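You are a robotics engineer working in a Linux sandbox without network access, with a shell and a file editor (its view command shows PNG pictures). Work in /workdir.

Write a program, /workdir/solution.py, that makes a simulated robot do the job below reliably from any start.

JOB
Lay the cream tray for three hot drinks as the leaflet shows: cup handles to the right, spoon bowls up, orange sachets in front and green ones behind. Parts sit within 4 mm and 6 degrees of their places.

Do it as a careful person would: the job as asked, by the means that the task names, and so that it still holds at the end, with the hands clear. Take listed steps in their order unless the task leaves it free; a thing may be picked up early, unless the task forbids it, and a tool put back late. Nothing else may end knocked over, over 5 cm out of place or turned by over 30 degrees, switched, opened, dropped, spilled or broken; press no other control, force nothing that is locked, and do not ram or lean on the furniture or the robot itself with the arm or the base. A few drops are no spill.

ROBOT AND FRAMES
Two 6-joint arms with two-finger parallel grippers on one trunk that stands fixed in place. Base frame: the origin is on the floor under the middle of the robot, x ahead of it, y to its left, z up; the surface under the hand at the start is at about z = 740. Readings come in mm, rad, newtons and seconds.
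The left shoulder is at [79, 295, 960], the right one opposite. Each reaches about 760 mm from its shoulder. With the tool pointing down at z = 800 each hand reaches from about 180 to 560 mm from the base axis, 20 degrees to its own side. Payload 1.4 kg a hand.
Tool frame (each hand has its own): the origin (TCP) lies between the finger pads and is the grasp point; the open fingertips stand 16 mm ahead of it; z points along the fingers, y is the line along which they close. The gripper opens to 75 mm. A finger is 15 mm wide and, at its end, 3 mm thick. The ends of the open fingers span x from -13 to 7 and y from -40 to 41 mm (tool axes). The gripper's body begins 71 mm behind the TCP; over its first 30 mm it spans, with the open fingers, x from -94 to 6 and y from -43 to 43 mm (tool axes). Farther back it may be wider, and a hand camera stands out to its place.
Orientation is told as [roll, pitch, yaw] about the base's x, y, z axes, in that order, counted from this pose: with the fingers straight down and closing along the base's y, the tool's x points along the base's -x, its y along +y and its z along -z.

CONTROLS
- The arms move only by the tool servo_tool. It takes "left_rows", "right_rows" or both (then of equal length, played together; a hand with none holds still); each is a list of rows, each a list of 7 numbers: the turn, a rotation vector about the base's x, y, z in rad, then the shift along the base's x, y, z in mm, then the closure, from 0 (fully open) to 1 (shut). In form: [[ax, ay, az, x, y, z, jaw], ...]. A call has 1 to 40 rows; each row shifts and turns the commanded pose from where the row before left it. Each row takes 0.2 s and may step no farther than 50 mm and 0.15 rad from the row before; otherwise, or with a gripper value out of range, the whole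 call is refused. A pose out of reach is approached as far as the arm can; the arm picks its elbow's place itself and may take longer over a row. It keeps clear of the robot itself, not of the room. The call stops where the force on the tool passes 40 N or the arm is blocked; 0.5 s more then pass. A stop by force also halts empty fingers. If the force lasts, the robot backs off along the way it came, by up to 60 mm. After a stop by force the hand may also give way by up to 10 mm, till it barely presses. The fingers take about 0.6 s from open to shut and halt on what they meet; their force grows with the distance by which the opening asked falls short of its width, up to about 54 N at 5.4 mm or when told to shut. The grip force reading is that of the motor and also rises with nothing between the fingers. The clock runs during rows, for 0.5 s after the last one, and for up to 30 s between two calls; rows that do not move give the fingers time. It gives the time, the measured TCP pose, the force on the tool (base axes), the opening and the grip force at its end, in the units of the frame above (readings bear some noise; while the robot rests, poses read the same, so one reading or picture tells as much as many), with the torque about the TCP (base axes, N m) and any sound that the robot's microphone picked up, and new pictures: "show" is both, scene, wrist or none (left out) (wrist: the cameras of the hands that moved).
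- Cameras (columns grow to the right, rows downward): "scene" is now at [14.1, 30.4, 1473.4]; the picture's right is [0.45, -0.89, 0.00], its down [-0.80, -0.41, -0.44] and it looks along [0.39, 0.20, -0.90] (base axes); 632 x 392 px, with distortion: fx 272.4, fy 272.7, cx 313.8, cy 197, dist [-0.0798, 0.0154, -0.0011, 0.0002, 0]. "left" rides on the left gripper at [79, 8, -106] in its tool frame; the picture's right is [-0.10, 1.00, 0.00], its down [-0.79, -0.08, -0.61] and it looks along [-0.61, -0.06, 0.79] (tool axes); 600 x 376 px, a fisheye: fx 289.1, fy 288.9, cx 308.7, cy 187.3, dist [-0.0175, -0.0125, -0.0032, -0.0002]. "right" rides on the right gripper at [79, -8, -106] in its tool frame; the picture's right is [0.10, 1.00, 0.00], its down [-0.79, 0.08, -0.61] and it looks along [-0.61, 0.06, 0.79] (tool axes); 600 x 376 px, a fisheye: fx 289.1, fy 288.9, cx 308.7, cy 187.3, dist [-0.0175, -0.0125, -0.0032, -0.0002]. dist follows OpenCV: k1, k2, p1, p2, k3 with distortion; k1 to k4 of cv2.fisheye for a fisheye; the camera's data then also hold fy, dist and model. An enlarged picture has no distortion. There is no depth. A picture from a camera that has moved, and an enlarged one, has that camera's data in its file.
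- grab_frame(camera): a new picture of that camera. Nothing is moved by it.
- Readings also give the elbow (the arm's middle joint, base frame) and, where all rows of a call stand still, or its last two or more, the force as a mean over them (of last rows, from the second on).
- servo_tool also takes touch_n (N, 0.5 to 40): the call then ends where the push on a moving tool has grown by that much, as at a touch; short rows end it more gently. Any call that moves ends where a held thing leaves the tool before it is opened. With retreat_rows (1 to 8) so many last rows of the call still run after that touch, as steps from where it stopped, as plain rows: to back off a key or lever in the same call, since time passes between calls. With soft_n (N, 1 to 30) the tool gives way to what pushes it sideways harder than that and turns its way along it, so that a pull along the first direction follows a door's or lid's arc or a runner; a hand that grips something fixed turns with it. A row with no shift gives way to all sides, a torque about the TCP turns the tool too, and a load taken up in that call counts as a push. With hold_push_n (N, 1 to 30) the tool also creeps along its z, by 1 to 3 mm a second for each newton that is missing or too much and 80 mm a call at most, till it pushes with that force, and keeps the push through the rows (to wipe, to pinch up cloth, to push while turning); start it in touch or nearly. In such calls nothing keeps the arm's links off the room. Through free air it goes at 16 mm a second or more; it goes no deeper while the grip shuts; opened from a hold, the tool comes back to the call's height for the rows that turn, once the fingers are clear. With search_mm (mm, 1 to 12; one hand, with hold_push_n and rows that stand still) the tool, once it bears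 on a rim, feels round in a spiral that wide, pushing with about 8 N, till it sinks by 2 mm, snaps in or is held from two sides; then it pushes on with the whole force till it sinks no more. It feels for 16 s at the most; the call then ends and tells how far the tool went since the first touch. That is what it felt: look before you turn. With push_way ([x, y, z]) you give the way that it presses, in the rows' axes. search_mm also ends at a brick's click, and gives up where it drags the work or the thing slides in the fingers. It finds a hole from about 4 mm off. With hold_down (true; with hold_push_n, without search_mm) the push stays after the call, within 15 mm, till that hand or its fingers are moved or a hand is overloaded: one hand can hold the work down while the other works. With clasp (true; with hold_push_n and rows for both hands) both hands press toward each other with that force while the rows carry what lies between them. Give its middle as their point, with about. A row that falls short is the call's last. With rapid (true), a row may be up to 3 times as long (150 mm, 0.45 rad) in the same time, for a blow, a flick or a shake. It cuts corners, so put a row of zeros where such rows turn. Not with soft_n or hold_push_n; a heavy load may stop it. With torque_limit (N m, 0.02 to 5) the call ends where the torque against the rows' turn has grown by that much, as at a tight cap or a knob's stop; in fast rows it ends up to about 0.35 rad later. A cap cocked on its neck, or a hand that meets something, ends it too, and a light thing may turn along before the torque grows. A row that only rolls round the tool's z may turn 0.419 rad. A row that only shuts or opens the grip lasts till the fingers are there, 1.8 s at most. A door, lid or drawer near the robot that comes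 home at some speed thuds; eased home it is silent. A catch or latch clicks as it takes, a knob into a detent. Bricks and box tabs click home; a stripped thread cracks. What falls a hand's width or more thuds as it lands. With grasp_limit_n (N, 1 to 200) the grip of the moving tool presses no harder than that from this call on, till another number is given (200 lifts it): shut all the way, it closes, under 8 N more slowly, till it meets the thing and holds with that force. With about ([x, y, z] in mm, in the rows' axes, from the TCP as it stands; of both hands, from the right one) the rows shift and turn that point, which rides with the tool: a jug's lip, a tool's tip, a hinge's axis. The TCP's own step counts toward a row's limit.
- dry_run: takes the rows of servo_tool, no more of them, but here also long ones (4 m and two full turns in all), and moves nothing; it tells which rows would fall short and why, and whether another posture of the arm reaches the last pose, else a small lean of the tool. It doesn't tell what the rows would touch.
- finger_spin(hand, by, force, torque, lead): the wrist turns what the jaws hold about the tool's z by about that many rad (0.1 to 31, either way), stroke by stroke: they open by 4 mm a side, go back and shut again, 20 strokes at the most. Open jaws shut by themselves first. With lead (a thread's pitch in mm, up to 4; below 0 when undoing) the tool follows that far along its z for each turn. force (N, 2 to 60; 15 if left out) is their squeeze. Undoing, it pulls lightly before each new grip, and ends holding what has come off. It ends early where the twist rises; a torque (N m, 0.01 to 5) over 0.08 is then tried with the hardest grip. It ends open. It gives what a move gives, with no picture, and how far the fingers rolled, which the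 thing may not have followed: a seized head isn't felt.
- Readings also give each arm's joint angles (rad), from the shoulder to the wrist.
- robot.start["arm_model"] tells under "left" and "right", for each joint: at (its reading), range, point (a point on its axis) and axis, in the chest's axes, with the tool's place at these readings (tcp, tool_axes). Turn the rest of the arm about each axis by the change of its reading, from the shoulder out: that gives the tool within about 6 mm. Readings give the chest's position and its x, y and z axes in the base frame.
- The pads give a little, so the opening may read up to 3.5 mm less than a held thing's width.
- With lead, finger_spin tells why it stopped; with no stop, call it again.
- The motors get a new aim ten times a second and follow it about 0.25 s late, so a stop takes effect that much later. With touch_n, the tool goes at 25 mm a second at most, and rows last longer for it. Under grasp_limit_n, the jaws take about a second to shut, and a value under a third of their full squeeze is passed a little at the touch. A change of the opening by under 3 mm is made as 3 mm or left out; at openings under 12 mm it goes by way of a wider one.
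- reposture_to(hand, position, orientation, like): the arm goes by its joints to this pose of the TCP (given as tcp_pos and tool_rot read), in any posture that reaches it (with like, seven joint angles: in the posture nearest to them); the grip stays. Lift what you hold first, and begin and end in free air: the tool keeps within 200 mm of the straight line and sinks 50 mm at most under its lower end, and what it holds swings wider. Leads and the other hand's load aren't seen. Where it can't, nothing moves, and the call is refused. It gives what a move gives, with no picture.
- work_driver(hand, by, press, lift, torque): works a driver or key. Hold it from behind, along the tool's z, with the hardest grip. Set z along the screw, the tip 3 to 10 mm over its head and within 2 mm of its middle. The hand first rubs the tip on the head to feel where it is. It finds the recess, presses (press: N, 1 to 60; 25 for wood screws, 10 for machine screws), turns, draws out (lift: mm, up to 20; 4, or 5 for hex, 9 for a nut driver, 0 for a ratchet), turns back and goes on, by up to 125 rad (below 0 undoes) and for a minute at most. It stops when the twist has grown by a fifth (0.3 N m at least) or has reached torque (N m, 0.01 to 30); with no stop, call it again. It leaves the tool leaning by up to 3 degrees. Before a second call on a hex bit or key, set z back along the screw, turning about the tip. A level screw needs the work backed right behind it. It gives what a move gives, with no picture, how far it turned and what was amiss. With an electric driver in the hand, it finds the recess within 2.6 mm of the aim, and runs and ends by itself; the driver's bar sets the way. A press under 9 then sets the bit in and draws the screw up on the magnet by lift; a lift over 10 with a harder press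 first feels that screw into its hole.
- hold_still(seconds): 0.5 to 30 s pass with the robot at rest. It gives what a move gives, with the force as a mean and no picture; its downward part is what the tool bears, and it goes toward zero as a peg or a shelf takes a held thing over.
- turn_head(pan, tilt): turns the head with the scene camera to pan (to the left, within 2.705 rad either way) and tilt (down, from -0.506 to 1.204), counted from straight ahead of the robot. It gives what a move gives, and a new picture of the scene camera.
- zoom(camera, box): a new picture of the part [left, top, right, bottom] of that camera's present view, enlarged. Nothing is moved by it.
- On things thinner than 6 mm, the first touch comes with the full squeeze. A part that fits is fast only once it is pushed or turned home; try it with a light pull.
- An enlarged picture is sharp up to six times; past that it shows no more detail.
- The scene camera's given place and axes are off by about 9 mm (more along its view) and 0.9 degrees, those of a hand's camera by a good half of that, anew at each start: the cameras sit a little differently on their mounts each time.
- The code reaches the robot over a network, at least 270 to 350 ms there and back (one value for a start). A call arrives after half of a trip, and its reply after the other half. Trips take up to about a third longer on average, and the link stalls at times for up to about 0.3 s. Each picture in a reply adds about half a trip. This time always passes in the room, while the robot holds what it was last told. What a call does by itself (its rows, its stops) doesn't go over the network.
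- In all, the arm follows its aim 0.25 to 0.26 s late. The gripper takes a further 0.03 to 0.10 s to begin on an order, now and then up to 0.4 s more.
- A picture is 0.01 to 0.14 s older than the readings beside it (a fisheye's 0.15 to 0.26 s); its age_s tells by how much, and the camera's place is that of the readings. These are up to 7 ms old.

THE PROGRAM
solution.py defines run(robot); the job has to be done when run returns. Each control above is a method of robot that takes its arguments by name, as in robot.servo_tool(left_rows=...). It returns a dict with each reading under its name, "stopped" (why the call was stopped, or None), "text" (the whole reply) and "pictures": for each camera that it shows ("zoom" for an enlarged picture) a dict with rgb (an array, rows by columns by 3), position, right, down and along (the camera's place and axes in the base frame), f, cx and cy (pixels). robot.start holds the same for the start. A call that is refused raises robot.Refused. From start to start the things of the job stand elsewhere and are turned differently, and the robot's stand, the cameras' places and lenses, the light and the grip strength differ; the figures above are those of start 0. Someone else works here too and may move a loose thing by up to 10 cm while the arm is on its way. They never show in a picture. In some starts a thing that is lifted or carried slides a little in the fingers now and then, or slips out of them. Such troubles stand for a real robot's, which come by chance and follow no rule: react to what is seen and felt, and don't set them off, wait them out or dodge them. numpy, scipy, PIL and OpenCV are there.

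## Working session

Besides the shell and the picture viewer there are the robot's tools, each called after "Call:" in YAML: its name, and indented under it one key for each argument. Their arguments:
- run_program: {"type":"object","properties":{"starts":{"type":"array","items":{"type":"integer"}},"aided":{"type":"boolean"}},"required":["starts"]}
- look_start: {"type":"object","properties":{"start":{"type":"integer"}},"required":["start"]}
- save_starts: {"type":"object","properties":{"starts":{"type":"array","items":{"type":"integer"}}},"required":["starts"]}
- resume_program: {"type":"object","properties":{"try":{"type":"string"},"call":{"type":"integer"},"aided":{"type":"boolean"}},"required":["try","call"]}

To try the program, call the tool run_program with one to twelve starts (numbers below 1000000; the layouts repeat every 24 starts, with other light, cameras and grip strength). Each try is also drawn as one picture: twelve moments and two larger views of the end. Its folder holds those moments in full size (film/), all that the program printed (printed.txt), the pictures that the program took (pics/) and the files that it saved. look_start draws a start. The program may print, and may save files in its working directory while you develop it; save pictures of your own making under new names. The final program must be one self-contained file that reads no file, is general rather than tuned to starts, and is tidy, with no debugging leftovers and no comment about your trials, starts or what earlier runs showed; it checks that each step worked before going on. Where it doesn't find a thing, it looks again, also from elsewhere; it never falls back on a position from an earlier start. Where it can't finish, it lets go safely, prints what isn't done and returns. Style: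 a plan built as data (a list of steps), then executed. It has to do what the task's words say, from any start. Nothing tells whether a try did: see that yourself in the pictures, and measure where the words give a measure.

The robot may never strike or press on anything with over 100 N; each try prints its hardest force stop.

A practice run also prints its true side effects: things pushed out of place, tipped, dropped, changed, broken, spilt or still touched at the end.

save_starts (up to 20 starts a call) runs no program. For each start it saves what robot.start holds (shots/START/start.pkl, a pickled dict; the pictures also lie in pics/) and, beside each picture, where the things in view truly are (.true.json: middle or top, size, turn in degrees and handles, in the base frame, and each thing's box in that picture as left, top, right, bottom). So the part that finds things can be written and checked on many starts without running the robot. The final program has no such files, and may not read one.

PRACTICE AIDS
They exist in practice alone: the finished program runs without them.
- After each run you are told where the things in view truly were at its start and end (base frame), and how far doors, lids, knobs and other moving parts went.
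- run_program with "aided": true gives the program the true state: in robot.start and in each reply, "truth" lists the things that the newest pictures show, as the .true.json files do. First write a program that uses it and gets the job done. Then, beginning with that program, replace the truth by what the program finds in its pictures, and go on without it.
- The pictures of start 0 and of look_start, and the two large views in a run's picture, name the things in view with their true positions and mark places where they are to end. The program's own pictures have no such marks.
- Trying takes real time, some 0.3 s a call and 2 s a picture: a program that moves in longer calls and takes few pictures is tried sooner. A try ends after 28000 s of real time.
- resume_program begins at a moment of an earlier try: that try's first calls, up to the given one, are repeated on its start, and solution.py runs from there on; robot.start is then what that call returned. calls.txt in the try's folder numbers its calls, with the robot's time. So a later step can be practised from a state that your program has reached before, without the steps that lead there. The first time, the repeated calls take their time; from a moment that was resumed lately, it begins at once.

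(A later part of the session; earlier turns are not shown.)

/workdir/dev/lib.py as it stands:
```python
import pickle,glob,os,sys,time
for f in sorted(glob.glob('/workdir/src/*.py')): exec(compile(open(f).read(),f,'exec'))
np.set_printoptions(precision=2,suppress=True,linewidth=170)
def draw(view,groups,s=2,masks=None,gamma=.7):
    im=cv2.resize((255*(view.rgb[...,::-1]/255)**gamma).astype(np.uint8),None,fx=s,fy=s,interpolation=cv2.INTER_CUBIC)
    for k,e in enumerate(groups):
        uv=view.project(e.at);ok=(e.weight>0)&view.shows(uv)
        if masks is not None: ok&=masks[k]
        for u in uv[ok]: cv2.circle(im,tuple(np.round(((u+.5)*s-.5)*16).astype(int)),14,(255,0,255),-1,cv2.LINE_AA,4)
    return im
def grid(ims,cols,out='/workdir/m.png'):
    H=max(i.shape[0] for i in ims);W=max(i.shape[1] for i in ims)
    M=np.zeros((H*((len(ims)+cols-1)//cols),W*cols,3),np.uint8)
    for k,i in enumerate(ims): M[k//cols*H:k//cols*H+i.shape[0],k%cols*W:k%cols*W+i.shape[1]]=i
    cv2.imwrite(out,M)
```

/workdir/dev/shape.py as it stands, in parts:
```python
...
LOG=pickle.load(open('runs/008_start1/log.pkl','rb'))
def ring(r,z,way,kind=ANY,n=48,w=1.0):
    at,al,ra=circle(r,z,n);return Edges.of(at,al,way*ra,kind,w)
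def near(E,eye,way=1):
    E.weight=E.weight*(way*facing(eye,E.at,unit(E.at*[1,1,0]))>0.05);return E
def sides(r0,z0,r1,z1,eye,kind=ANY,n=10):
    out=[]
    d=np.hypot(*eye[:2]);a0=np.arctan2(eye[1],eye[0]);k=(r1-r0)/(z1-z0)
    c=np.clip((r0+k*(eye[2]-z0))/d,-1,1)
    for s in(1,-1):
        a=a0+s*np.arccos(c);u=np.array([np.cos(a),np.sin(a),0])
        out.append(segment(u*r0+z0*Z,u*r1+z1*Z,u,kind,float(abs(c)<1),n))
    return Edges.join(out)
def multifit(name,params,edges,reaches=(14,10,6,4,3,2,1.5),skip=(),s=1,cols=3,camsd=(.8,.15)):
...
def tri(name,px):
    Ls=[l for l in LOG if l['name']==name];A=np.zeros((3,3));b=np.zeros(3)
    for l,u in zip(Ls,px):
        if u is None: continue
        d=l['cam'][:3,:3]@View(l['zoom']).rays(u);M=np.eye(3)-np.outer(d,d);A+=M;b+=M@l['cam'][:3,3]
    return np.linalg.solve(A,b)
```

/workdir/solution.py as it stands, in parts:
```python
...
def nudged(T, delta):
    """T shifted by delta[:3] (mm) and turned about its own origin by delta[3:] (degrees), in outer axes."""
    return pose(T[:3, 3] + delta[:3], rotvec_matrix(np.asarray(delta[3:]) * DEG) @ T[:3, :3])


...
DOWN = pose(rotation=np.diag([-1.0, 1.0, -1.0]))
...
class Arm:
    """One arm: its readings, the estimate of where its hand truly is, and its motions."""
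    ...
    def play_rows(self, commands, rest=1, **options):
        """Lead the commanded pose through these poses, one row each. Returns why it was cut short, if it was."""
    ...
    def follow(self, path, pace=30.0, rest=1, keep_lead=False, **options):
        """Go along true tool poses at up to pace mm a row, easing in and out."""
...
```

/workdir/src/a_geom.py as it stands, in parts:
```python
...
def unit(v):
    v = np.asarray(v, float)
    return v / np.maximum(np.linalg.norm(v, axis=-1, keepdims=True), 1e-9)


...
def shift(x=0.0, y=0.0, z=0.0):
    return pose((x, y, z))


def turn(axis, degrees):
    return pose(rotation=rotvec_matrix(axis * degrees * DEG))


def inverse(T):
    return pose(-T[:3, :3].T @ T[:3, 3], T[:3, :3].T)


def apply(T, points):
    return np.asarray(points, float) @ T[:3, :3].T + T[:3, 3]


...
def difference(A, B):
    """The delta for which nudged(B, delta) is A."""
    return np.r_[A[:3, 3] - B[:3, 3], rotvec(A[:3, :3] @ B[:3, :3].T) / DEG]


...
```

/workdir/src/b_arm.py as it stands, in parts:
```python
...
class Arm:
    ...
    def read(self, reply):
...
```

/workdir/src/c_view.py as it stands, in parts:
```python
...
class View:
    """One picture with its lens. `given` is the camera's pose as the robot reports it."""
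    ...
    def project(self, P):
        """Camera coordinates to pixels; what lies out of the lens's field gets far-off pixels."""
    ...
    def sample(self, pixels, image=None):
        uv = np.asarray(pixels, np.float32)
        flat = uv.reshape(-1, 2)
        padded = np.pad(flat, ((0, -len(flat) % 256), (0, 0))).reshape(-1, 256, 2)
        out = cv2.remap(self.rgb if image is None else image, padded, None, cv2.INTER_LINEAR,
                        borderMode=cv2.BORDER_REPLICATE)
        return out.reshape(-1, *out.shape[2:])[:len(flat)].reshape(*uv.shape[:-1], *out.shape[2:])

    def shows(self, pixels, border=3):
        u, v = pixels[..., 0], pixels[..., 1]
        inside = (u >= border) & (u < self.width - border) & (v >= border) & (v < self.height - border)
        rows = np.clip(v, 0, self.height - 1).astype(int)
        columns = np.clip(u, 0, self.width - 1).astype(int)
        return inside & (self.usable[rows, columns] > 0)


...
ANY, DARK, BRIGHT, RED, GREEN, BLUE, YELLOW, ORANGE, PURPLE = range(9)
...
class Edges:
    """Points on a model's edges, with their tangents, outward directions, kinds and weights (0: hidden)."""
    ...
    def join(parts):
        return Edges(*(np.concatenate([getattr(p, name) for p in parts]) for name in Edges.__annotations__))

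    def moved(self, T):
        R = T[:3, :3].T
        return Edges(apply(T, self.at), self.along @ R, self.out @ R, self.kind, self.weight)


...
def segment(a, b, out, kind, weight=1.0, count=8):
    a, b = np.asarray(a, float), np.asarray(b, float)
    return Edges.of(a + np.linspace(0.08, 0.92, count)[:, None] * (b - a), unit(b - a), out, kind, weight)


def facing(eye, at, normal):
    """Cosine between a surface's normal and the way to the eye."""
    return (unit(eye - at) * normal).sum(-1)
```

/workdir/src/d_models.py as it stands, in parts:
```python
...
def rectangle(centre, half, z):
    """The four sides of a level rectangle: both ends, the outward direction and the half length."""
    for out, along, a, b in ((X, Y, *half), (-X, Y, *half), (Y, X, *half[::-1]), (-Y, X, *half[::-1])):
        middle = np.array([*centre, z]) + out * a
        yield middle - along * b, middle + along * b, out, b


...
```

View /workdir/m.png

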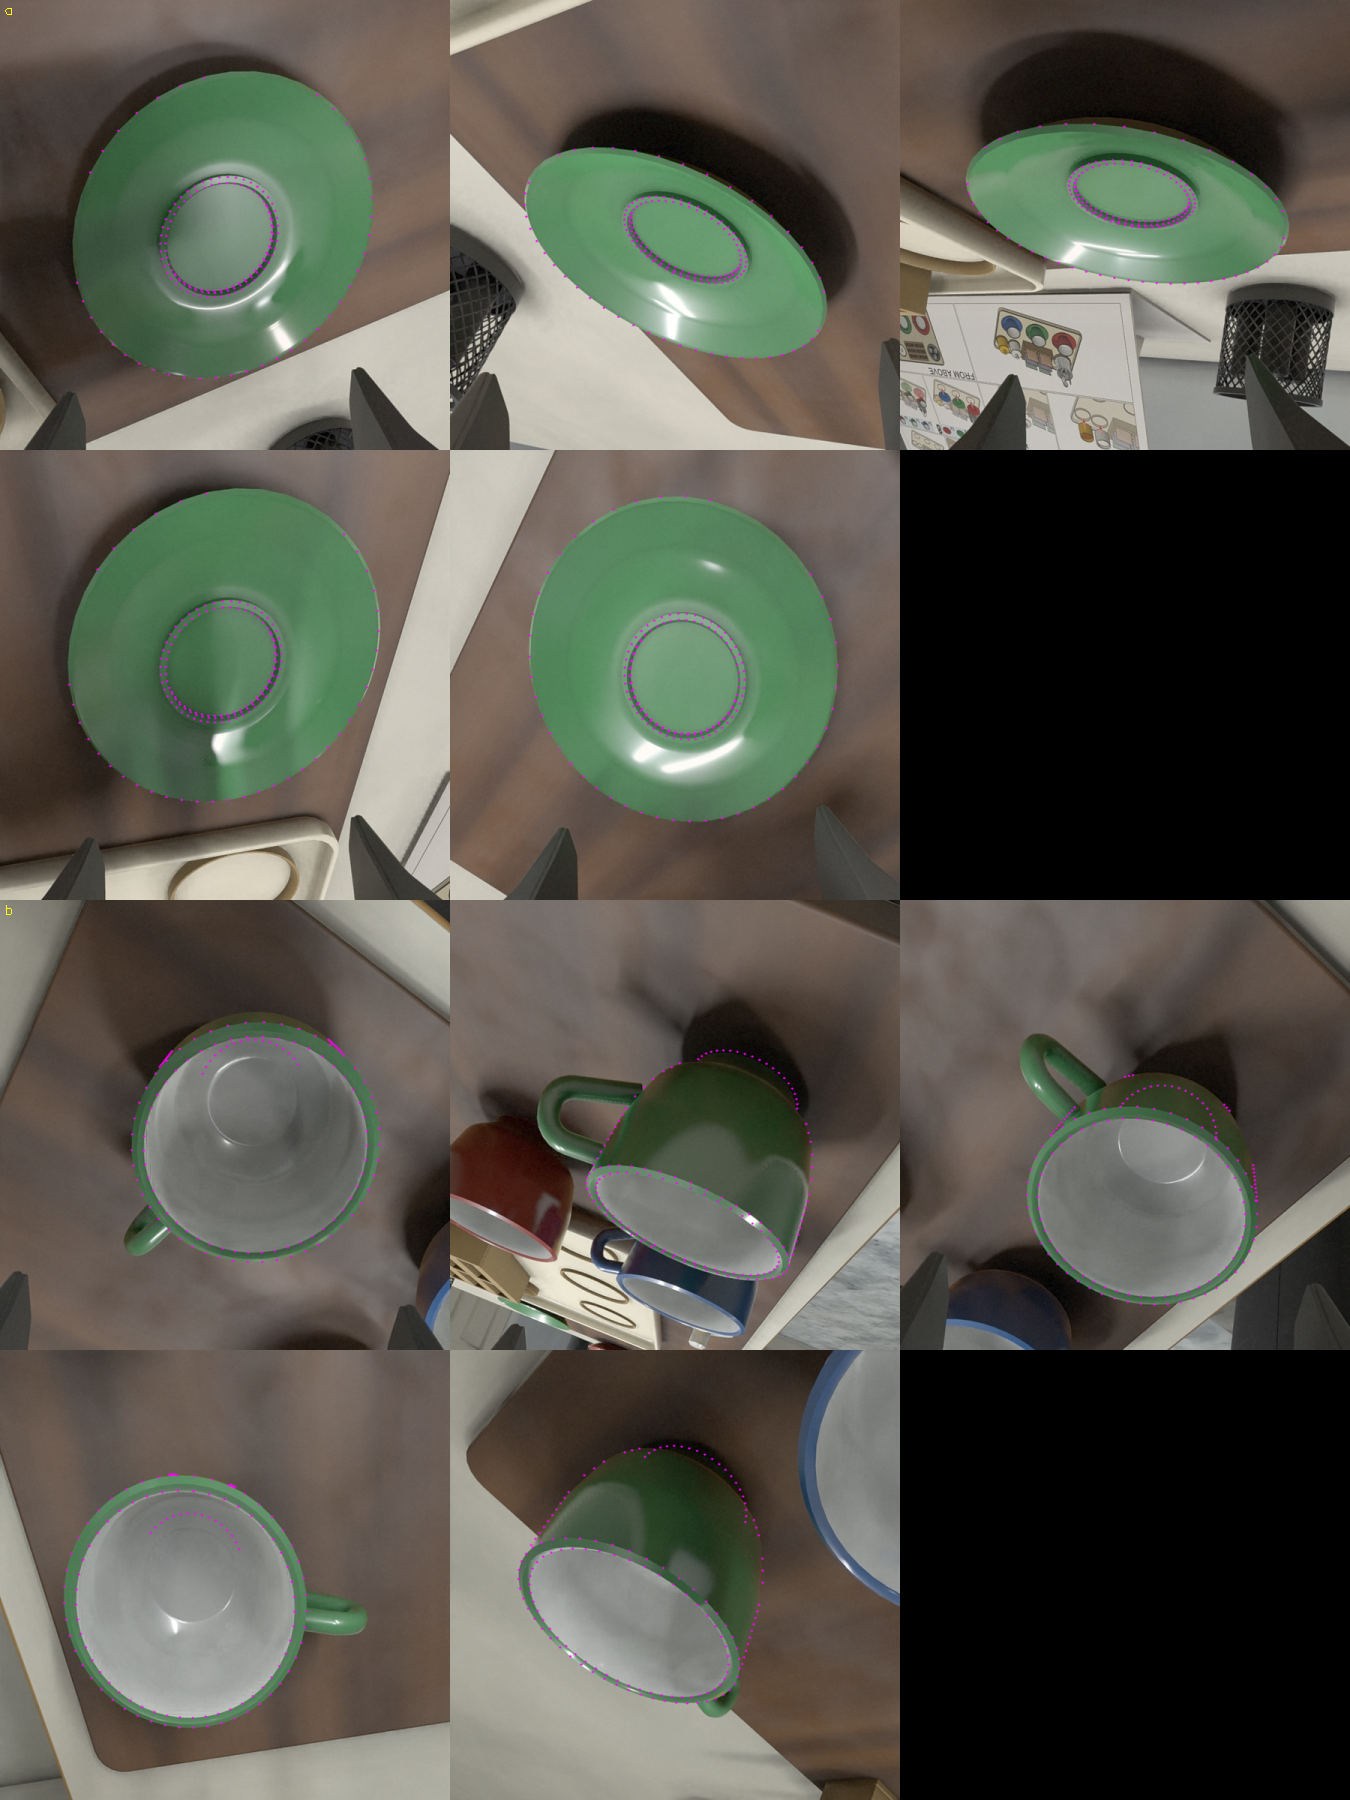

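```bash
cd /workdir && cat >> dev/shape.py <<'E'
def rect(l,O,u,v,ur,vr,s=6,step=10,gamma=.6,key='zoom'):
    V=View(l[key]);a=np.arange(ur[0],ur[1],1/s);b=np.arange(vr[1],vr[0],-1/s);A,B=np.meshgrid(a,b)
    P=np.array(O,float)+A[...,None]*np.array(u)+B[...,None]*np.array(v);uv=V.project(apply(inverse(l['cam']),P))
    im=(255*(V.sample(uv)/255)**gamma*V.shows(uv,0)[...,None])[...,::-1].astype(np.uint8).copy()
    for x in range(int(np.ceil(ur[0]/step))*step,int(ur[1]),step):
        cv2.putText(im,str(x),(int((x-ur[0])*s)-6,len(b)-3),0,.35,(0,255,255),1)
        for y in range(int(np.ceil(vr[0]/step))*step,int(vr[1]),step):
            cv2.drawMarker(im,(int((x-ur[0])*s),int((vr[1]-y)*s)),(0,255,255),cv2.MARKER_CROSS,5)
            cv2.putText(im,str(y),(1,int((vr[1]-y)*s)+4),0,.35,(0,255,255),1)
    return im
def of(name): return [l for l in LOG if l['name']==name]
E
cat > dev/t.py <<'E'
exec(open('dev/shape.py').read())
ims=[]
hd=turn(Z,-15)[:3,0]
ims.append(rect(of('gcup')[1],(301.07,-198.74,749),hd,Z,(-40,70),(-5,65),5))
ims.append(rect(of('gcup')[3],(301.07,-198.74,749+45),hd,np.cross(Z,hd),(-40,70),(-35,35),5))
P=tri('lid',[(392,460),(292,343),(241,241),(399,320),(373,408)]);print(P)
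l=of('lid')[1];d=unit((l['cam'][:3,3]-P)*[1,1,0]);ims.append(rect(l,(P[0],P[1],749),np.cross(Z,d),Z,(-35,35),(-5,40),8,5))
ims.append(rect(of('spoon')[1],(490,-246,749),-Y,Z,(-25,25),(30,135),6,10))
ims.append(rect(of('spoon')[3],(532,-246,749),X,Z,(-70,70),(30,135),4,10))
ims.append(rect(of('box')[2],(517,-161,749),-Y,Z,(-45,45),(30,95),6,10))
grid(ims,3)
E
python dev/t.py
```

```text
[290.69 135.99 779.78]
```

View /workdir/m.png

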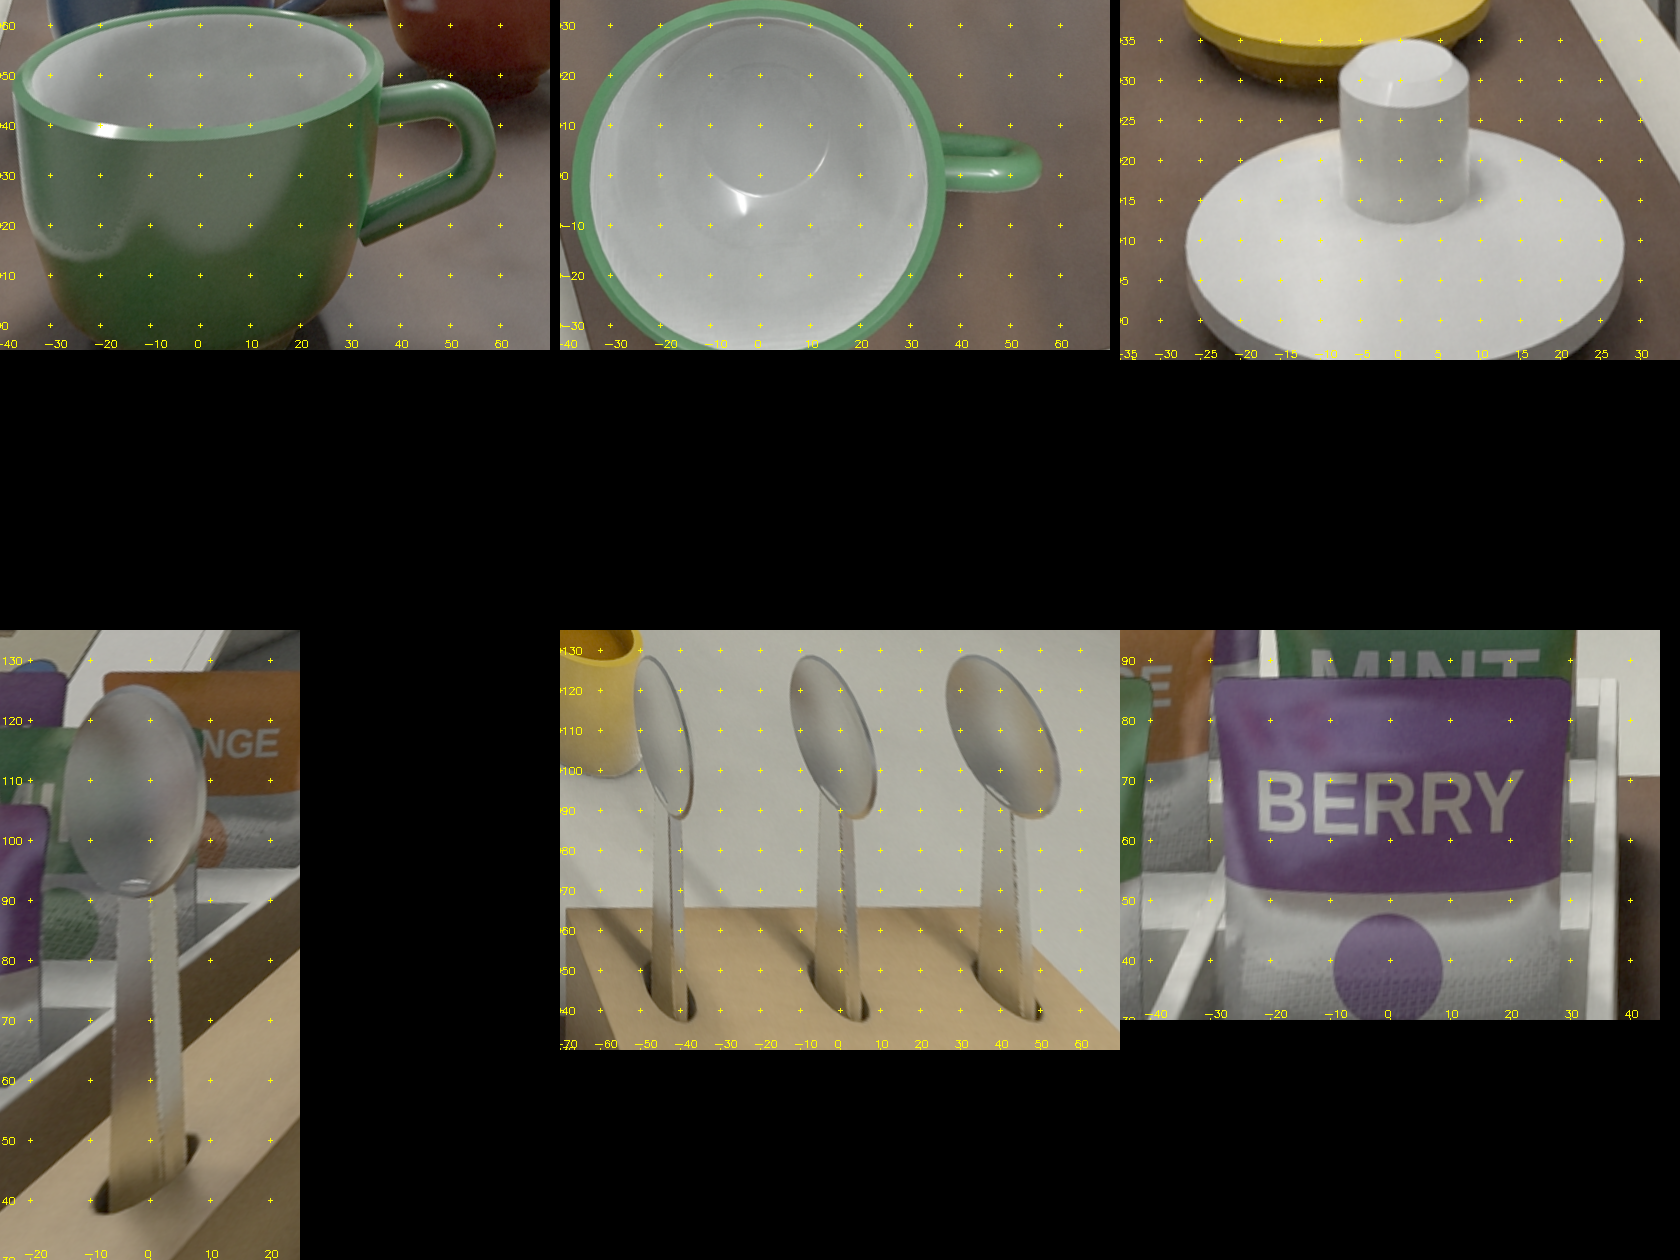

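```bash
cd /workdir && cat > dev/t.py <<'E'
exec(open('dev/shape.py').read())
import shutil
def e(p,eye):
    top=ring(p['r'],p['h'],1,DARK);low=ring(p['r'],p['h2'],1,DARK);f=facing(eye,top.at,unit(top.at*[1,1,0]));top.weight=top.weight*(f<0)
    inn=ring(p['ri'],p['h2'],-1,DARK);inn.weight=inn.weight*(f<-.3)
    inn2=ring(p['ri'],p['h'],-1,ANY);inn2.weight=inn2.weight*(f>.2)
    parts=[top,inn,inn2,near(ring(p['r'],p['h'],1,BRIGHT),eye),near(ring(p['rb'],0,1,DARK),eye),sides(p['rb'],0,p['rb'],10,eye,DARK,4),sides(p['rm'],15,p['rm'],60,eye,DARK,10)]
    for k in range(3):
        T=turn(Z,120*k)@shift(p['tr']);ey=apply(inverse(T),eye);t=ring(p['tro'],p['th'],1,DARK,24);parts+=[t.moved(T),sides(p['tro'],p['th']-12,p['tro'],p['th'],ey,DARK,5).moved(T)]
    return Edges.join(parts)
print(tri('holder',[(230,375),(252,392)]),tri('holder',[(290,258),(302,318)]),tri('holder',[(315,410),(392,362)]))
print(tri('holder',[(230,375),(392,362)]),tri('holder',[(290,258),(252,392)]),tri('holder',[(315,410),(302,318)]))
P=tri('holder',[(228,338),(328,420)]);print(P)
multifit('holder',dict(x=(703,1),y=(494,1),z=(740,.5),yaw=(71+90,5),r=(36,1),h=(72,.5),h2=(67.5,1),ri=(33,1),rb=(36,1),rm=(35,1),tr=(18,2),tro=(9,1),th=(58,3)),e,reaches=(8,6,4,3,2,1.5));shutil.copy('m.png','/tmp/a.png')
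def e(p,eye):
    top=ring(p['r'],p['h'],1);low=ring(p['r'],p['h2'],1,BRIGHT)
    return Edges.join([top,near(low,eye),sides(p['kr'],16,p['kr'],28,eye,n=6),ring(p['kt'],p['kh'],1,n=20)])
multifit('lid',dict(x=(290.7,2),y=(136,2),z=(749,.01),r=(27.3,1),h=(9,1),h2=(6,1),kr=(8,.5),kt=(6,.5),kh=(31.5,1)),e,reaches=(6,4,3,2,1.5));shutil.copy('m.png','/tmp/b.png')
def e(p,eye):
    parts=[segment(a,b,o,ANY,1,12) for a,b,o,_ in rectangle((0,0),(p['a'],p['b']),p['h'])]
    for k in(-1,0,1):parts.append(ring(p['r'],p['h'],1,DARK,16).moved(shift(k*p['pitch'])))
    return Edges.join(parts)
print(tri('spoon',[(196,244),(231,356),(163,277),(381,310),None]),tri('spoon',[(398,392),(320,137),(420,290),(148,285),(287,170)]))
multifit('spoon',dict(x=(532,2),y=(-246,2),z=(749,.01),yaw=(0,1),a=(61,2),b=(17,2),h=(45,2),r=(5.5,.5),pitch=(42,.5)),e,reaches=(12,8,6,4,3,2,1.5));shutil.copy('m.png','/tmp/c.png')
def e(p,eye):
    parts=[segment(a,b,o,BRIGHT,1,20) for a,b,o,_ in rectangle((0,0),(p['a'],p['b']),p['h'])]
    for i in(-1,0,1):
        for j in(-1,1):parts+=[segment(a,b,o,DARK,1,7 if h>20 else 2) for a,b,o,h in rectangle((27*i,35*j),(p['sa'],p['sb']),p['h'])]
    return Edges.join(parts)
multifit('box',dict(x=(544,2),y=(-126,2),z=(749,.01),yaw=(0,1),a=(43.8,1),b=(71.9,1),h=(37.5,2),sa=(7.55,.5),sb=(32.5,.5)),e,reaches=(8,6,4,3,2,1.5));shutil.copy('m.png','/tmp/d.png')
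E
python dev/t.py | sed 's/np.float64//g'; python - <<'E'
import cv2,numpy as np
ims=[cv2.imread(f'/tmp/{k}.png') for k in 'abcd']
cv2.imwrite('/workdir/m.png',cv2.resize(np.vstack([i[:600] for i in ims]),None,fx=.75,fy=.75,interpolation=cv2.INTER_AREA))
E
```

```text
[676.59 493.66 818.14] [730.04 485.01 772.86] [697.56 510.45 796.91]
[716.14 509.1  797.39] [703.98 478.08 796.61] [682.88 503.06 797.5 ]
[702.73 495.5  810.19]
{'x': (703.06, 0.72), 'y': (494.55, 0.58), 'z': (740.13, 0.45), 'yaw': (160.43, 0.42), 'r': (36.33, 0.18), 'h': (72.12, 0.26), 'h2': (68.34, 0.29), 'ri': (32.75, 0.19), 'rb': (35.61, 0.22), 'rm': (35.01, 0.17), 'tr': (18.14, 0.13), 'tro': (9.9, 0.09), 'th': (57.31, 0.26)} [(0.29), (0.52)]
[[ 0.12 -0.16 -0.08 -0.01  0.   -0.03]
 [-0.16 -0.19 -0.26  0.04  0.07 -0.03]]
{'x': (290.67, 0.43), 'y': (136.11, 0.43), 'z': (749.0, 0.01), 'r': (27.21, 0.08), 'h': (9.78, 0.46), 'h2': (6.73, 0.47), 'kr': (8.0, 0.08), 'kt': (6.01, 0.06), 'kh': (31.04, 0.43)} [(0.93), (0.37), (0.9), (0.94), (0.9)]
[[-0.32 -0.17 -0.11 -0.01  0.03 -0.01]
 [ 0.25 -0.34  0.66 -0.08 -0.02  0.03]
 [ 0.16  0.35 -0.53  0.06 -0.06 -0.  ]
 [-0.52  0.61 -0.02  0.06  0.01 -0.  ]
 [ 0.44 -0.47 -0.66 -0.1  -0.06 -0.03]]
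[ 542.87 -246.52  812.59] [ 506.4  -245.63  797.96]
{'x': (530.95, 0.49), 'y': (-246.29, 0.45), 'z': (749.0, 0.01), 'yaw': (-0.09, 0.1), 'a': (60.2, 0.18), 'b': (16.92, 0.07), 'h': (45.5, 0.75), 'r': (5.55, 0.05), 'pitch': (42.19, 0.14)} [(0.86), (0.88), (0.83), (0.83), (0.54)]
[[ 0.44 -0.    0.08  0.01 -0.06 -0.02]
 [-0.13  0.23 -0.16  0.03  0.1   0.  ]
 [ 0.05 -0.07 -0.21 -0.    0.01  0.01]
 [-0.3  -0.22  0.29 -0.04 -0.01 -0.02]
 [ 0.11  0.12 -0.08  0.01 -0.02  0.01]]
{'x': (544.65, 0.56), 'y': (-126.48, 0.56), 'z': (749.0, 0.01), 'yaw': (0.01, 0.1), 'a': (44.08, 0.08), 'b': (71.8, 0.12), 'h': (37.8, 0.58), 'sa': (7.94, 0.05), 'sb': (32.65, 0.1)} [(0.61), (0.9), (0.54)]
[[-1.07  0.19  0.23  0.02  0.14 -0.09]
 [ 0.72 -0.07 -0.35 -0.02 -0.09  0.04]
 [ 0.24 -0.04  0.07 -0.   -0.07 -0.03]]
```

View /workdir/m.png

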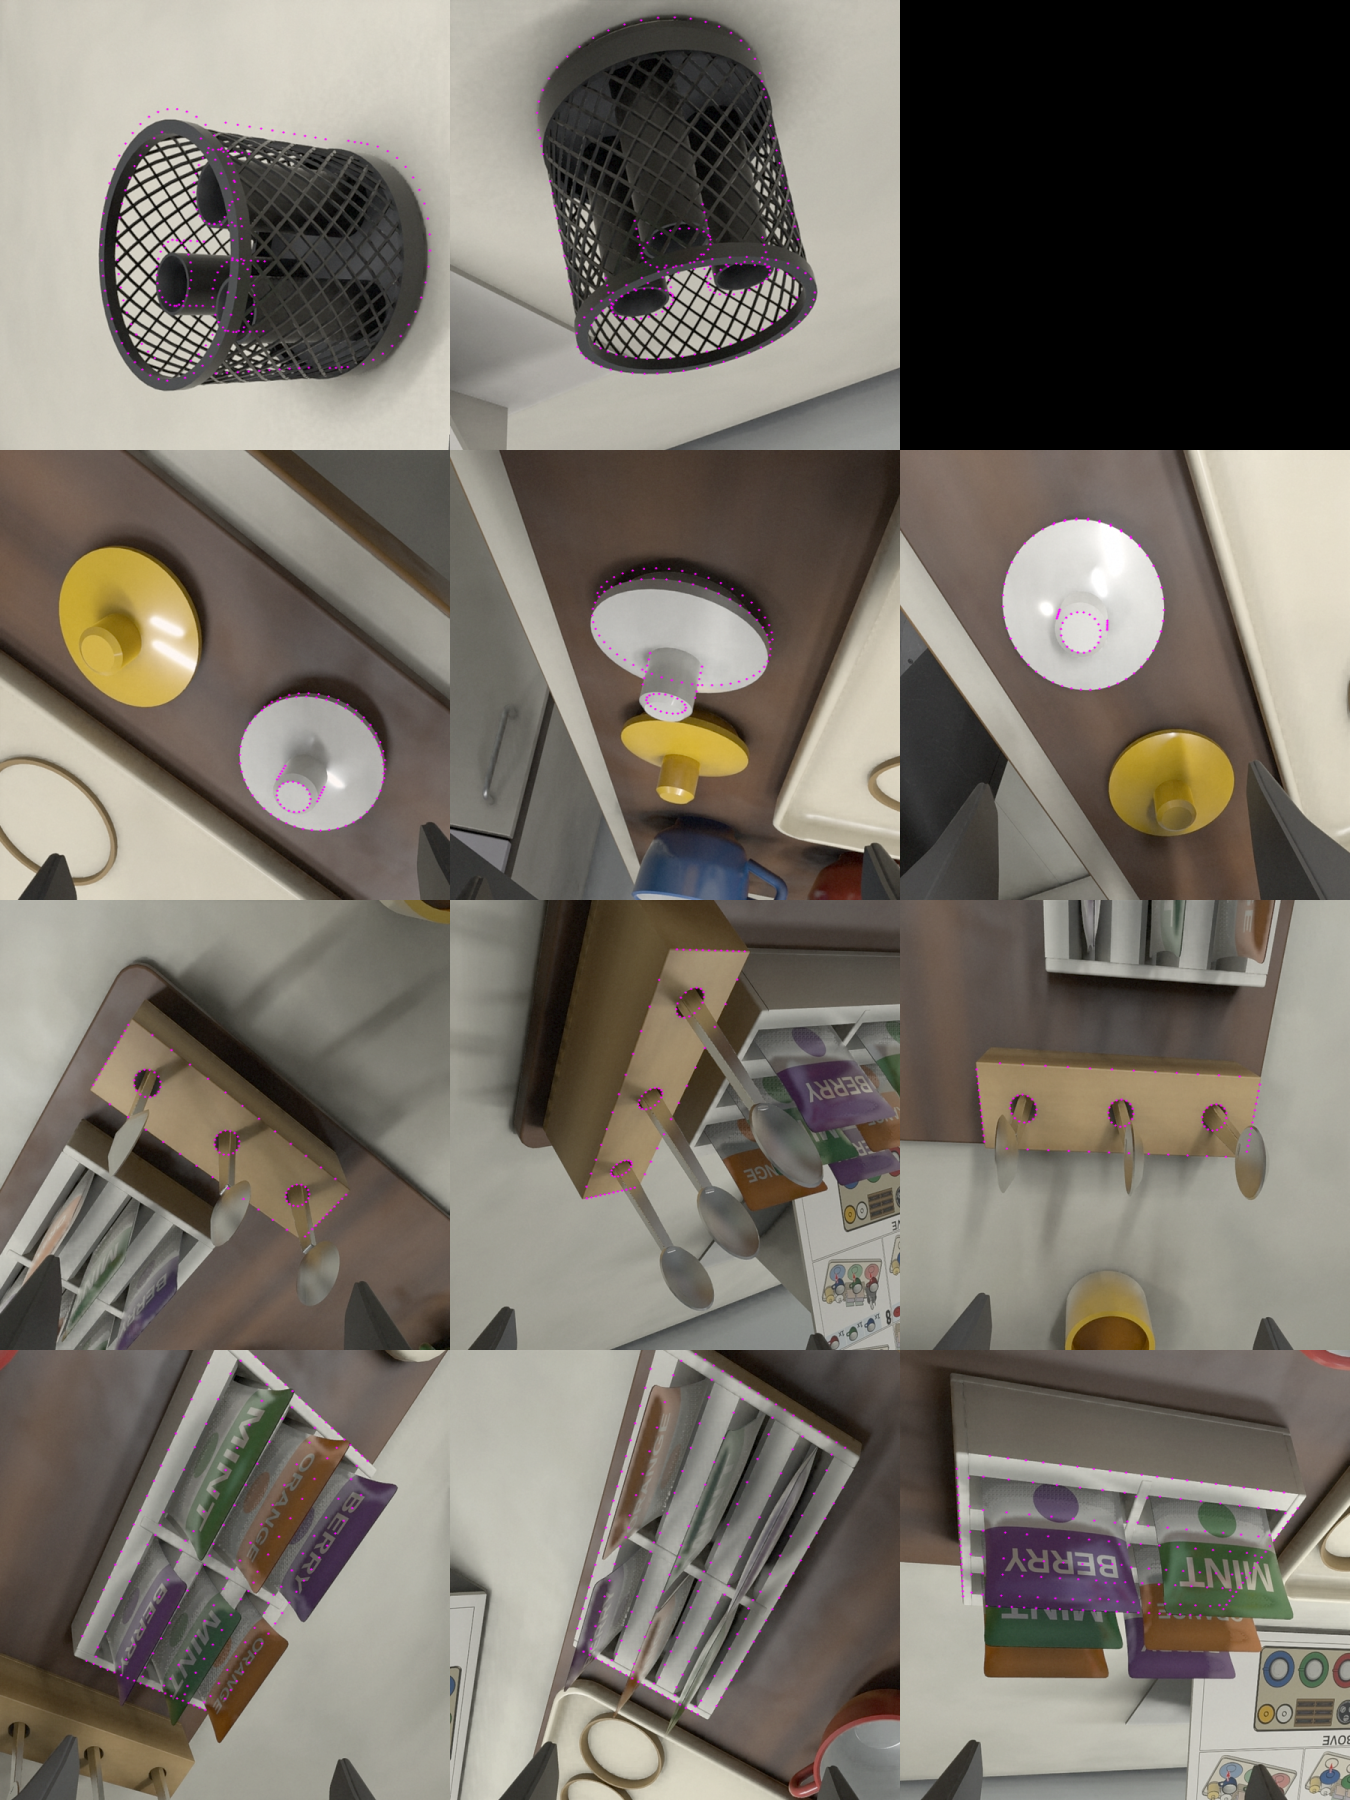

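```bash
cd /workdir && cat > dev/t.py <<'E'
exec(open('dev/shape.py').read())
for l in LOG:
    if 'cam' in l: print(l['name'],difference(View(l['zoom']).given,View(l['pic']).given),difference(l['cam'],View(l['pic']).given),l['pic'].get('age_s'),l['zoom'].get('age_s'))
print(LOG[0]['zoom'].keys())
E
python dev/t.py; grep -n -m12 "" runs/008_start1/calls.txt | cut -c1-250; cat runs/008_start1/pics/0*1_left.json | head -40 | tr -d ' \n'
```

```text
holder [ 0.   0.1  0.  -0.  -0.   0. ] [ 2.32  2.89 -0.31  0.29 -1.51  0.88] 0.22 0.19
holder [ 0.   0.   0.1 -0.  -0.  -0. ] [ 1.08 -0.74 -2.61  0.32 -1.18  1.51] 0.204 0.219
gsaucer [-0.1  0.   0.1  0.  -0.   0. ] [ -1.12   0.53 -10.28   0.42  -1.94   1.46] 0.203 0.199
gsaucer [0.   0.   0.   0.   0.   0.01] [ 4.61  4.52 -3.44  0.26 -2.05  1.14] 0.208 0.2
gsaucer [ 0.    0.    0.   -0.   -0.01  0.  ] [ 2.3  -3.54 -2.37  0.75 -0.59  0.97] 0.22 0.196
gsaucer [0. 0. 0. 0. 0. 0.] [-4.86 -1.34 -5.48  1.06 -1.41  1.61] 0.195 0.204
gsaucer [ 0.   0.1  0.  -0.  -0.   0. ] [-3.26  4.79 -6.52  0.96 -1.93  1.14] 0.2 0.196
bsaucer [-0.1   0.    0.   -0.01  0.    0.  ] [ -2.03   5.16 -10.77   1.57  -1.5    1.43] 0.197 0.213
bsaucer [0. 0. 0. 0. 0. 0.] [ 0.13  8.14 -6.47  0.72 -3.02  1.13] 0.212 0.198
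bsaucer [ 0.    0.    0.   -0.01  0.   -0.  ] [-7.45 -0.04 -3.55  1.87 -1.61  1.56] 0.201 0.216
bsaucer [ 0.    0.    0.   -0.   -0.    0.01] [ -2.58  -0.33 -10.54   2.07  -0.52   0.88] 0.191 0.197
wpot [ 0.    0.    0.    0.01 -0.   -0.01] [-5.99  0.42 -6.54  1.87 -0.98  1.56] 0.201 0.217
wpot [ 0.  -0.1 -0.1 -0.   0.  -0. ] [ 0.27 10.67 -3.26  0.9  -2.58  1.15] 0.205 0.191
wpot [ 0.    0.    0.    0.   -0.    0.01] [-3.68 10.73 -4.32  1.66 -2.58  0.86] 0.218 0.211
wpot [0. 0. 0. 0. 0. 0.] [ -3.41   6.46 -11.44   1.71  -1.25   1.38] 0.217 0.22
wpot [-0.1   0.1   0.   -0.   -0.    0.01] [-8.45  3.9  -8.21  2.2  -0.69  1.1 ] 0.199 0.211
lid [-0.1   0.    0.    0.    0.   -0.01] [ 1.57 -4.73 -7.68 -0.73 -1.94  1.63] 0.217 0.217
lid [ 0.    0.    0.   -0.01  0.01  0.  ] [-3.76 -7.66 -2.83  1.19 -1.61  0.52] 0.206 0.212
lid [0. 0. 0. 0. 0. 0.] [-7.59 -3.93 -7.97 -1.02 -1.92  1.35] 0.217 0.189
lid [ 0.    0.    0.   -0.    0.01  0.  ] [-2.47 -8.12 -9.    0.04 -1.78  0.97] 0.213 0.206
lid [ 0.  0.  0.  0. -0. -0.] [ 0.44 -0.18 -8.41 -1.15 -2.78  1.35] 0.216 0.198
box [ 0.    0.    0.    0.   -0.01 -0.  ] [-1.77  1.94 -2.67 -0.23 -0.94  1.16] 0.187 0.173
box [ 0.    0.    0.    0.   -0.    0.01] [-0.49 -1.26 -2.07  0.12 -0.68  0.73] 0.2 0.199
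box [ 0.   0.   0.1  0.  -0.  -0. ] [-1.17  0.81 -3.32 -0.49 -0.88  0.9 ] 0.186 0.182
spoon [ 0.    0.    0.   -0.   -0.01 -0.  ] [-0.23 -0.19 -0.96  0.64 -0.63  0.87] 0.182 0.201
spoon [ 0.  0.  0. -0. -0. -0.] [-2.27  1.53 -2.37 -0.39 -1.54  0.49] 0.201 0.18
spoon [ 0.1   0.    0.    0.   -0.   -0.01] [-3.06  2.79 -0.1   0.05 -0.87  1.03] 0.194 0.187
spoon [ 0.    0.    0.   -0.01  0.   -0.  ] [-1.97  1.65 -2.04  0.   -0.36  0.82] 0.176 0.189
spoon [ 0.1  0.   0.   0.  -0.  -0. ] [-3.34  0.44 -3.09 -0.05 -0.81  0.87] 0.204 0.201
gcup [0. 0. 0. 0. 0. 0.] [-2.94 -0.36 -3.67  0.33 -0.87  0.65] 0.183 0.199
gcup [ 0.   0.  -0.1  0.   0.   0. ] [ 2.08  1.29 -1.47 -0.09 -1.78  0.58] 0.205 0.184
gcup [-0.1   0.   -0.1  -0.    0.01  0.  ] [-0.31  0.68 -1.47  0.42 -1.05  0.93] 0.187 0.2
gcup [ 0.    0.    0.1  -0.   -0.01 -0.  ] [-2.58  4.   -0.38  0.35 -0.94  1.18] 0.183 0.182
gcup [ 0.  0.  0. -0. -0.  0.] [-0.89  1.93 -3.74  0.44 -0.05  0.12] 0.186 0.181
ypot [ 0.    0.    0.    0.01  0.   -0.  ] [-3.05  2.17 -1.46 -0.37 -0.61  1.17] 0.189 0.192
ypot [ 0.    0.    0.   -0.   -0.01  0.01] [-0.87  0.82 -3.07 -0.4  -1.3   0.57] 0.189 0.202
ypot [-0.1   0.   -0.1   0.    0.01  0.  ] [-1.3  -2.78 -0.96  0.06 -0.96  0.73] 0.19 0.18
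ypot [0.   0.   0.   0.01 0.   0.  ] [ 0.6  -0.26 -1.53 -0.23 -1.48  0.64] 0.198 0.181
dict_keys(['position', 'right', 'down', 'along', 'f', 'cx', 'cy', 'age_s', 'rgb'])
1:1 4.7 s servo_tool
2:2 7.7 s servo_tool
3:3 10.6 s servo_tool
4:4 11.0 s grab_frame
5:5 15.1 s servo_tool
6:6 15.4 s grab_frame
7:7 16.9 s servo_tool
8:8 18.2 s servo_tool
9:9 19.6 s servo_tool
10:10 20.9 s servo_tool
11:11 22.2 s servo_tool
12:12 27.8 s servo_toolcat: 'runs/008_start1/pics/0*1_left.json': No such file or directory
```

```bash
cd /workdir
cat > dev/x_trk.py <<'E'

import pickle
def tool(head,lean=0,roll=0): return turn(Z,head)@turn(Y,-lean)@turn(Z,roll)@DOWN
def run(robot):
    L=Arm(robot,'left');rng=np.random.default_rng(2);LOG=[]
    def step(tag,cmds,rest):
        L.play_rows(cmds,rest);LOG.append((tag,L.command.copy(),L.reading.copy(),L.q.copy(),L.force.copy()))
    for T in (shift(480,250,900)@tool(0,10),shift(560,150,900)@tool(-20,45,80)):
        L.errors*=0
        L.follow([T],rest=1);step('arr',[],1)
        for i in range(4):step('zero',[],1)
        step('zero10',[],10)
        for i in range(6):step('tiny',[nudged(L.command,np.r_[rng.normal(0,.05,3),0,0,0])],1)
        for ax in range(3):
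            for s in (1,-1):
                for i in range(7):step(f'ax{ax}{s:+d}',[nudged(L.command,s*1.5*np.eye(6)[ax])],1)
        for i in range(30):
            d=np.r_[rng.normal(0,12,3),rng.normal(0,2.5,3)];C=L.command;dd=difference(nudged(T,d),C)
            step('rand',[nudged(C,dd*t) for t in (.2,.5,.8,1)],1)
            if i%3==0:step('zero',[],2)
    pickle.dump(LOG,open('log.pkl','wb'))
E
cat src/*.py dev/x_trk.py > solution.py
```

```text
(no output)
```

Call:
run_program:
  starts: [1,6]

```text
start 1: the program ran to its end; ended at 292 s after 190 calls; force stops 0; side effects: none; picture: runs/009_start1/film.png
truly, at the start (base frame, mm): cream guest tray middle [466.0, 186.0, 768.0], turned -90.0 degrees; red saucer middle [413.0, 623.0, 759.0], turned 99.0 degrees; red cup middle [412.0, -79.0, 775.0], turned 60.0 degrees; green saucer middle [531.0, 476.0, 759.0], turned -90.0 degrees; green cup middle [313.0, -202.0, 775.0], turned -15.0 degrees; blue saucer middle [277.0, 480.0, 759.0], turned -3.0 degrees; blue cup middle [313.0, -84.0, 775.0], turned 10.0 degrees; small mesh holder middle [703.0, 494.0, 776.0], turned 71.0 degrees; little spoon middle [490.0, -246.0, 814.0], turned -90.0 degrees; little spoon middle [532.0, -246.0, 814.0], turned -90.0 degrees; little spoon middle [574.0, -246.0, 814.0], turned -90.0 degrees; green sachet middle [544.0, -161.0, 794.0], turned -90.0 degrees; green sachet middle [517.0, -91.0, 794.0], turned -90.0 degrees; purple sachet middle [571.0, -91.0, 794.0], turned -90.0 degrees; purple sachet middle [517.0, -161.0, 794.0], turned -90.0 degrees; orange sachet middle [571.0, -161.0, 794.0], turned -90.0 degrees
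truly, at the end (base frame, mm): cream guest tray middle [466.0, 186.0, 768.0], turned -90.0 degrees; red saucer middle [413.0, 623.0, 759.0], turned 99.0 degrees; red cup middle [412.0, -79.0, 775.0], turned 60.0 degrees; green saucer middle [531.0, 476.0, 759.0], turned -90.0 degrees; green cup middle [313.0, -202.0, 775.0], turned -15.0 degrees; blue saucer middle [277.0, 480.0, 759.0], turned -3.0 degrees; blue cup middle [313.0, -84.0, 775.0], turned 10.0 degrees; small mesh holder middle [703.0, 494.0, 776.0], turned 71.0 degrees; little spoon middle [490.0, -246.0, 814.0], turned -90.0 degrees; little spoon middle [532.0, -246.0, 814.0], turned -90.0 degrees; little spoon middle [574.0, -246.0, 814.0], turned -90.0 degrees; green sachet middle [544.0, -161.0, 794.0], turned -90.0 degrees; green sachet middle [517.0, -91.0, 794.0], turned -90.0 degrees; purple sachet middle [571.0, -91.0, 794.0], turned -90.0 degrees; purple sachet middle [517.0, -161.0, 794.0], turned -90.0 degrees; orange sachet middle [571.0, -161.0, 794.0], turned -90.0 degrees

start 6: the program ran to its end; ended at 277 s after 190 calls; force stops 0; side effects: none; picture: runs/009_start6/film.png
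truly, at the start (base frame, mm): cream guest tray middle [420.0, 170.0, 768.0], turned -90.0 degrees; red saucer middle [245.0, 668.0, 752.0], turned 2.0 degrees; red cup middle [366.0, -95.0, 775.0], turned 60.0 degrees; green saucer middle [485.0, 460.0, 759.0], turned -90.0 degrees; green cup middle [267.0, -218.0, 775.0], turned -15.0 degrees; blue saucer middle [265.0, 455.0, 759.0], turned -90.0 degrees; blue cup middle [267.0, -100.0, 775.0], turned 10.0 degrees; small mesh holder middle [654.0, 546.0, 776.0], turned -131.0 degrees; little spoon middle [444.0, -262.0, 814.0], turned -90.0 degrees; little spoon middle [486.0, -262.0, 814.0], turned -90.0 degrees; little spoon middle [528.0, -262.0, 814.0], turned -90.0 degrees; green sachet middle [498.0, -177.0, 794.0], turned -90.0 degrees; green sachet middle [471.0, -107.0, 794.0], turned -90.0 degrees; purple sachet middle [525.0, -107.0, 794.0], turned -90.0 degrees; purple sachet middle [471.0, -177.0, 794.0], turned -90.0 degrees; orange sachet middle [525.0, -177.0, 794.0], turned -90.0 degrees
truly, at the end (base frame, mm): cream guest tray middle [420.0, 170.0, 768.0], turned -90.0 degrees; red saucer middle [245.0, 668.0, 752.0], turned 2.0 degrees; red cup middle [366.0, -95.0, 775.0], turned 60.0 degrees; green saucer middle [485.0, 460.0, 759.0], turned -90.0 degrees; green cup middle [267.0, -218.0, 775.0], turned -15.0 degrees; blue saucer middle [265.0, 455.0, 759.0], turned -90.0 degrees; blue cup middle [267.0, -100.0, 775.0], turned 10.0 degrees; small mesh holder middle [654.0, 546.0, 776.0], turned -131.0 degrees; little spoon middle [444.0, -262.0, 814.0], turned -90.0 degrees; little spoon middle [486.0, -262.0, 814.0], turned -90.0 degrees; little spoon middle [528.0, -262.0, 814.0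], turned -90.0 degrees; green sachet middle [498.0, -177.0, 794.0], turned -90.0 degrees; green sachet middle [471.0, -107.0, 794.0], turned -90.0 degrees; purple sachet middle [525.0, -107.0, 794.0], turned -90.0 degrees; purple sachet middle [471.0, -177.0, 794.0], turned -90.0 degrees; orange sachet middle [525.0, -177.0, 794.0], turned -90.0 degrees
```

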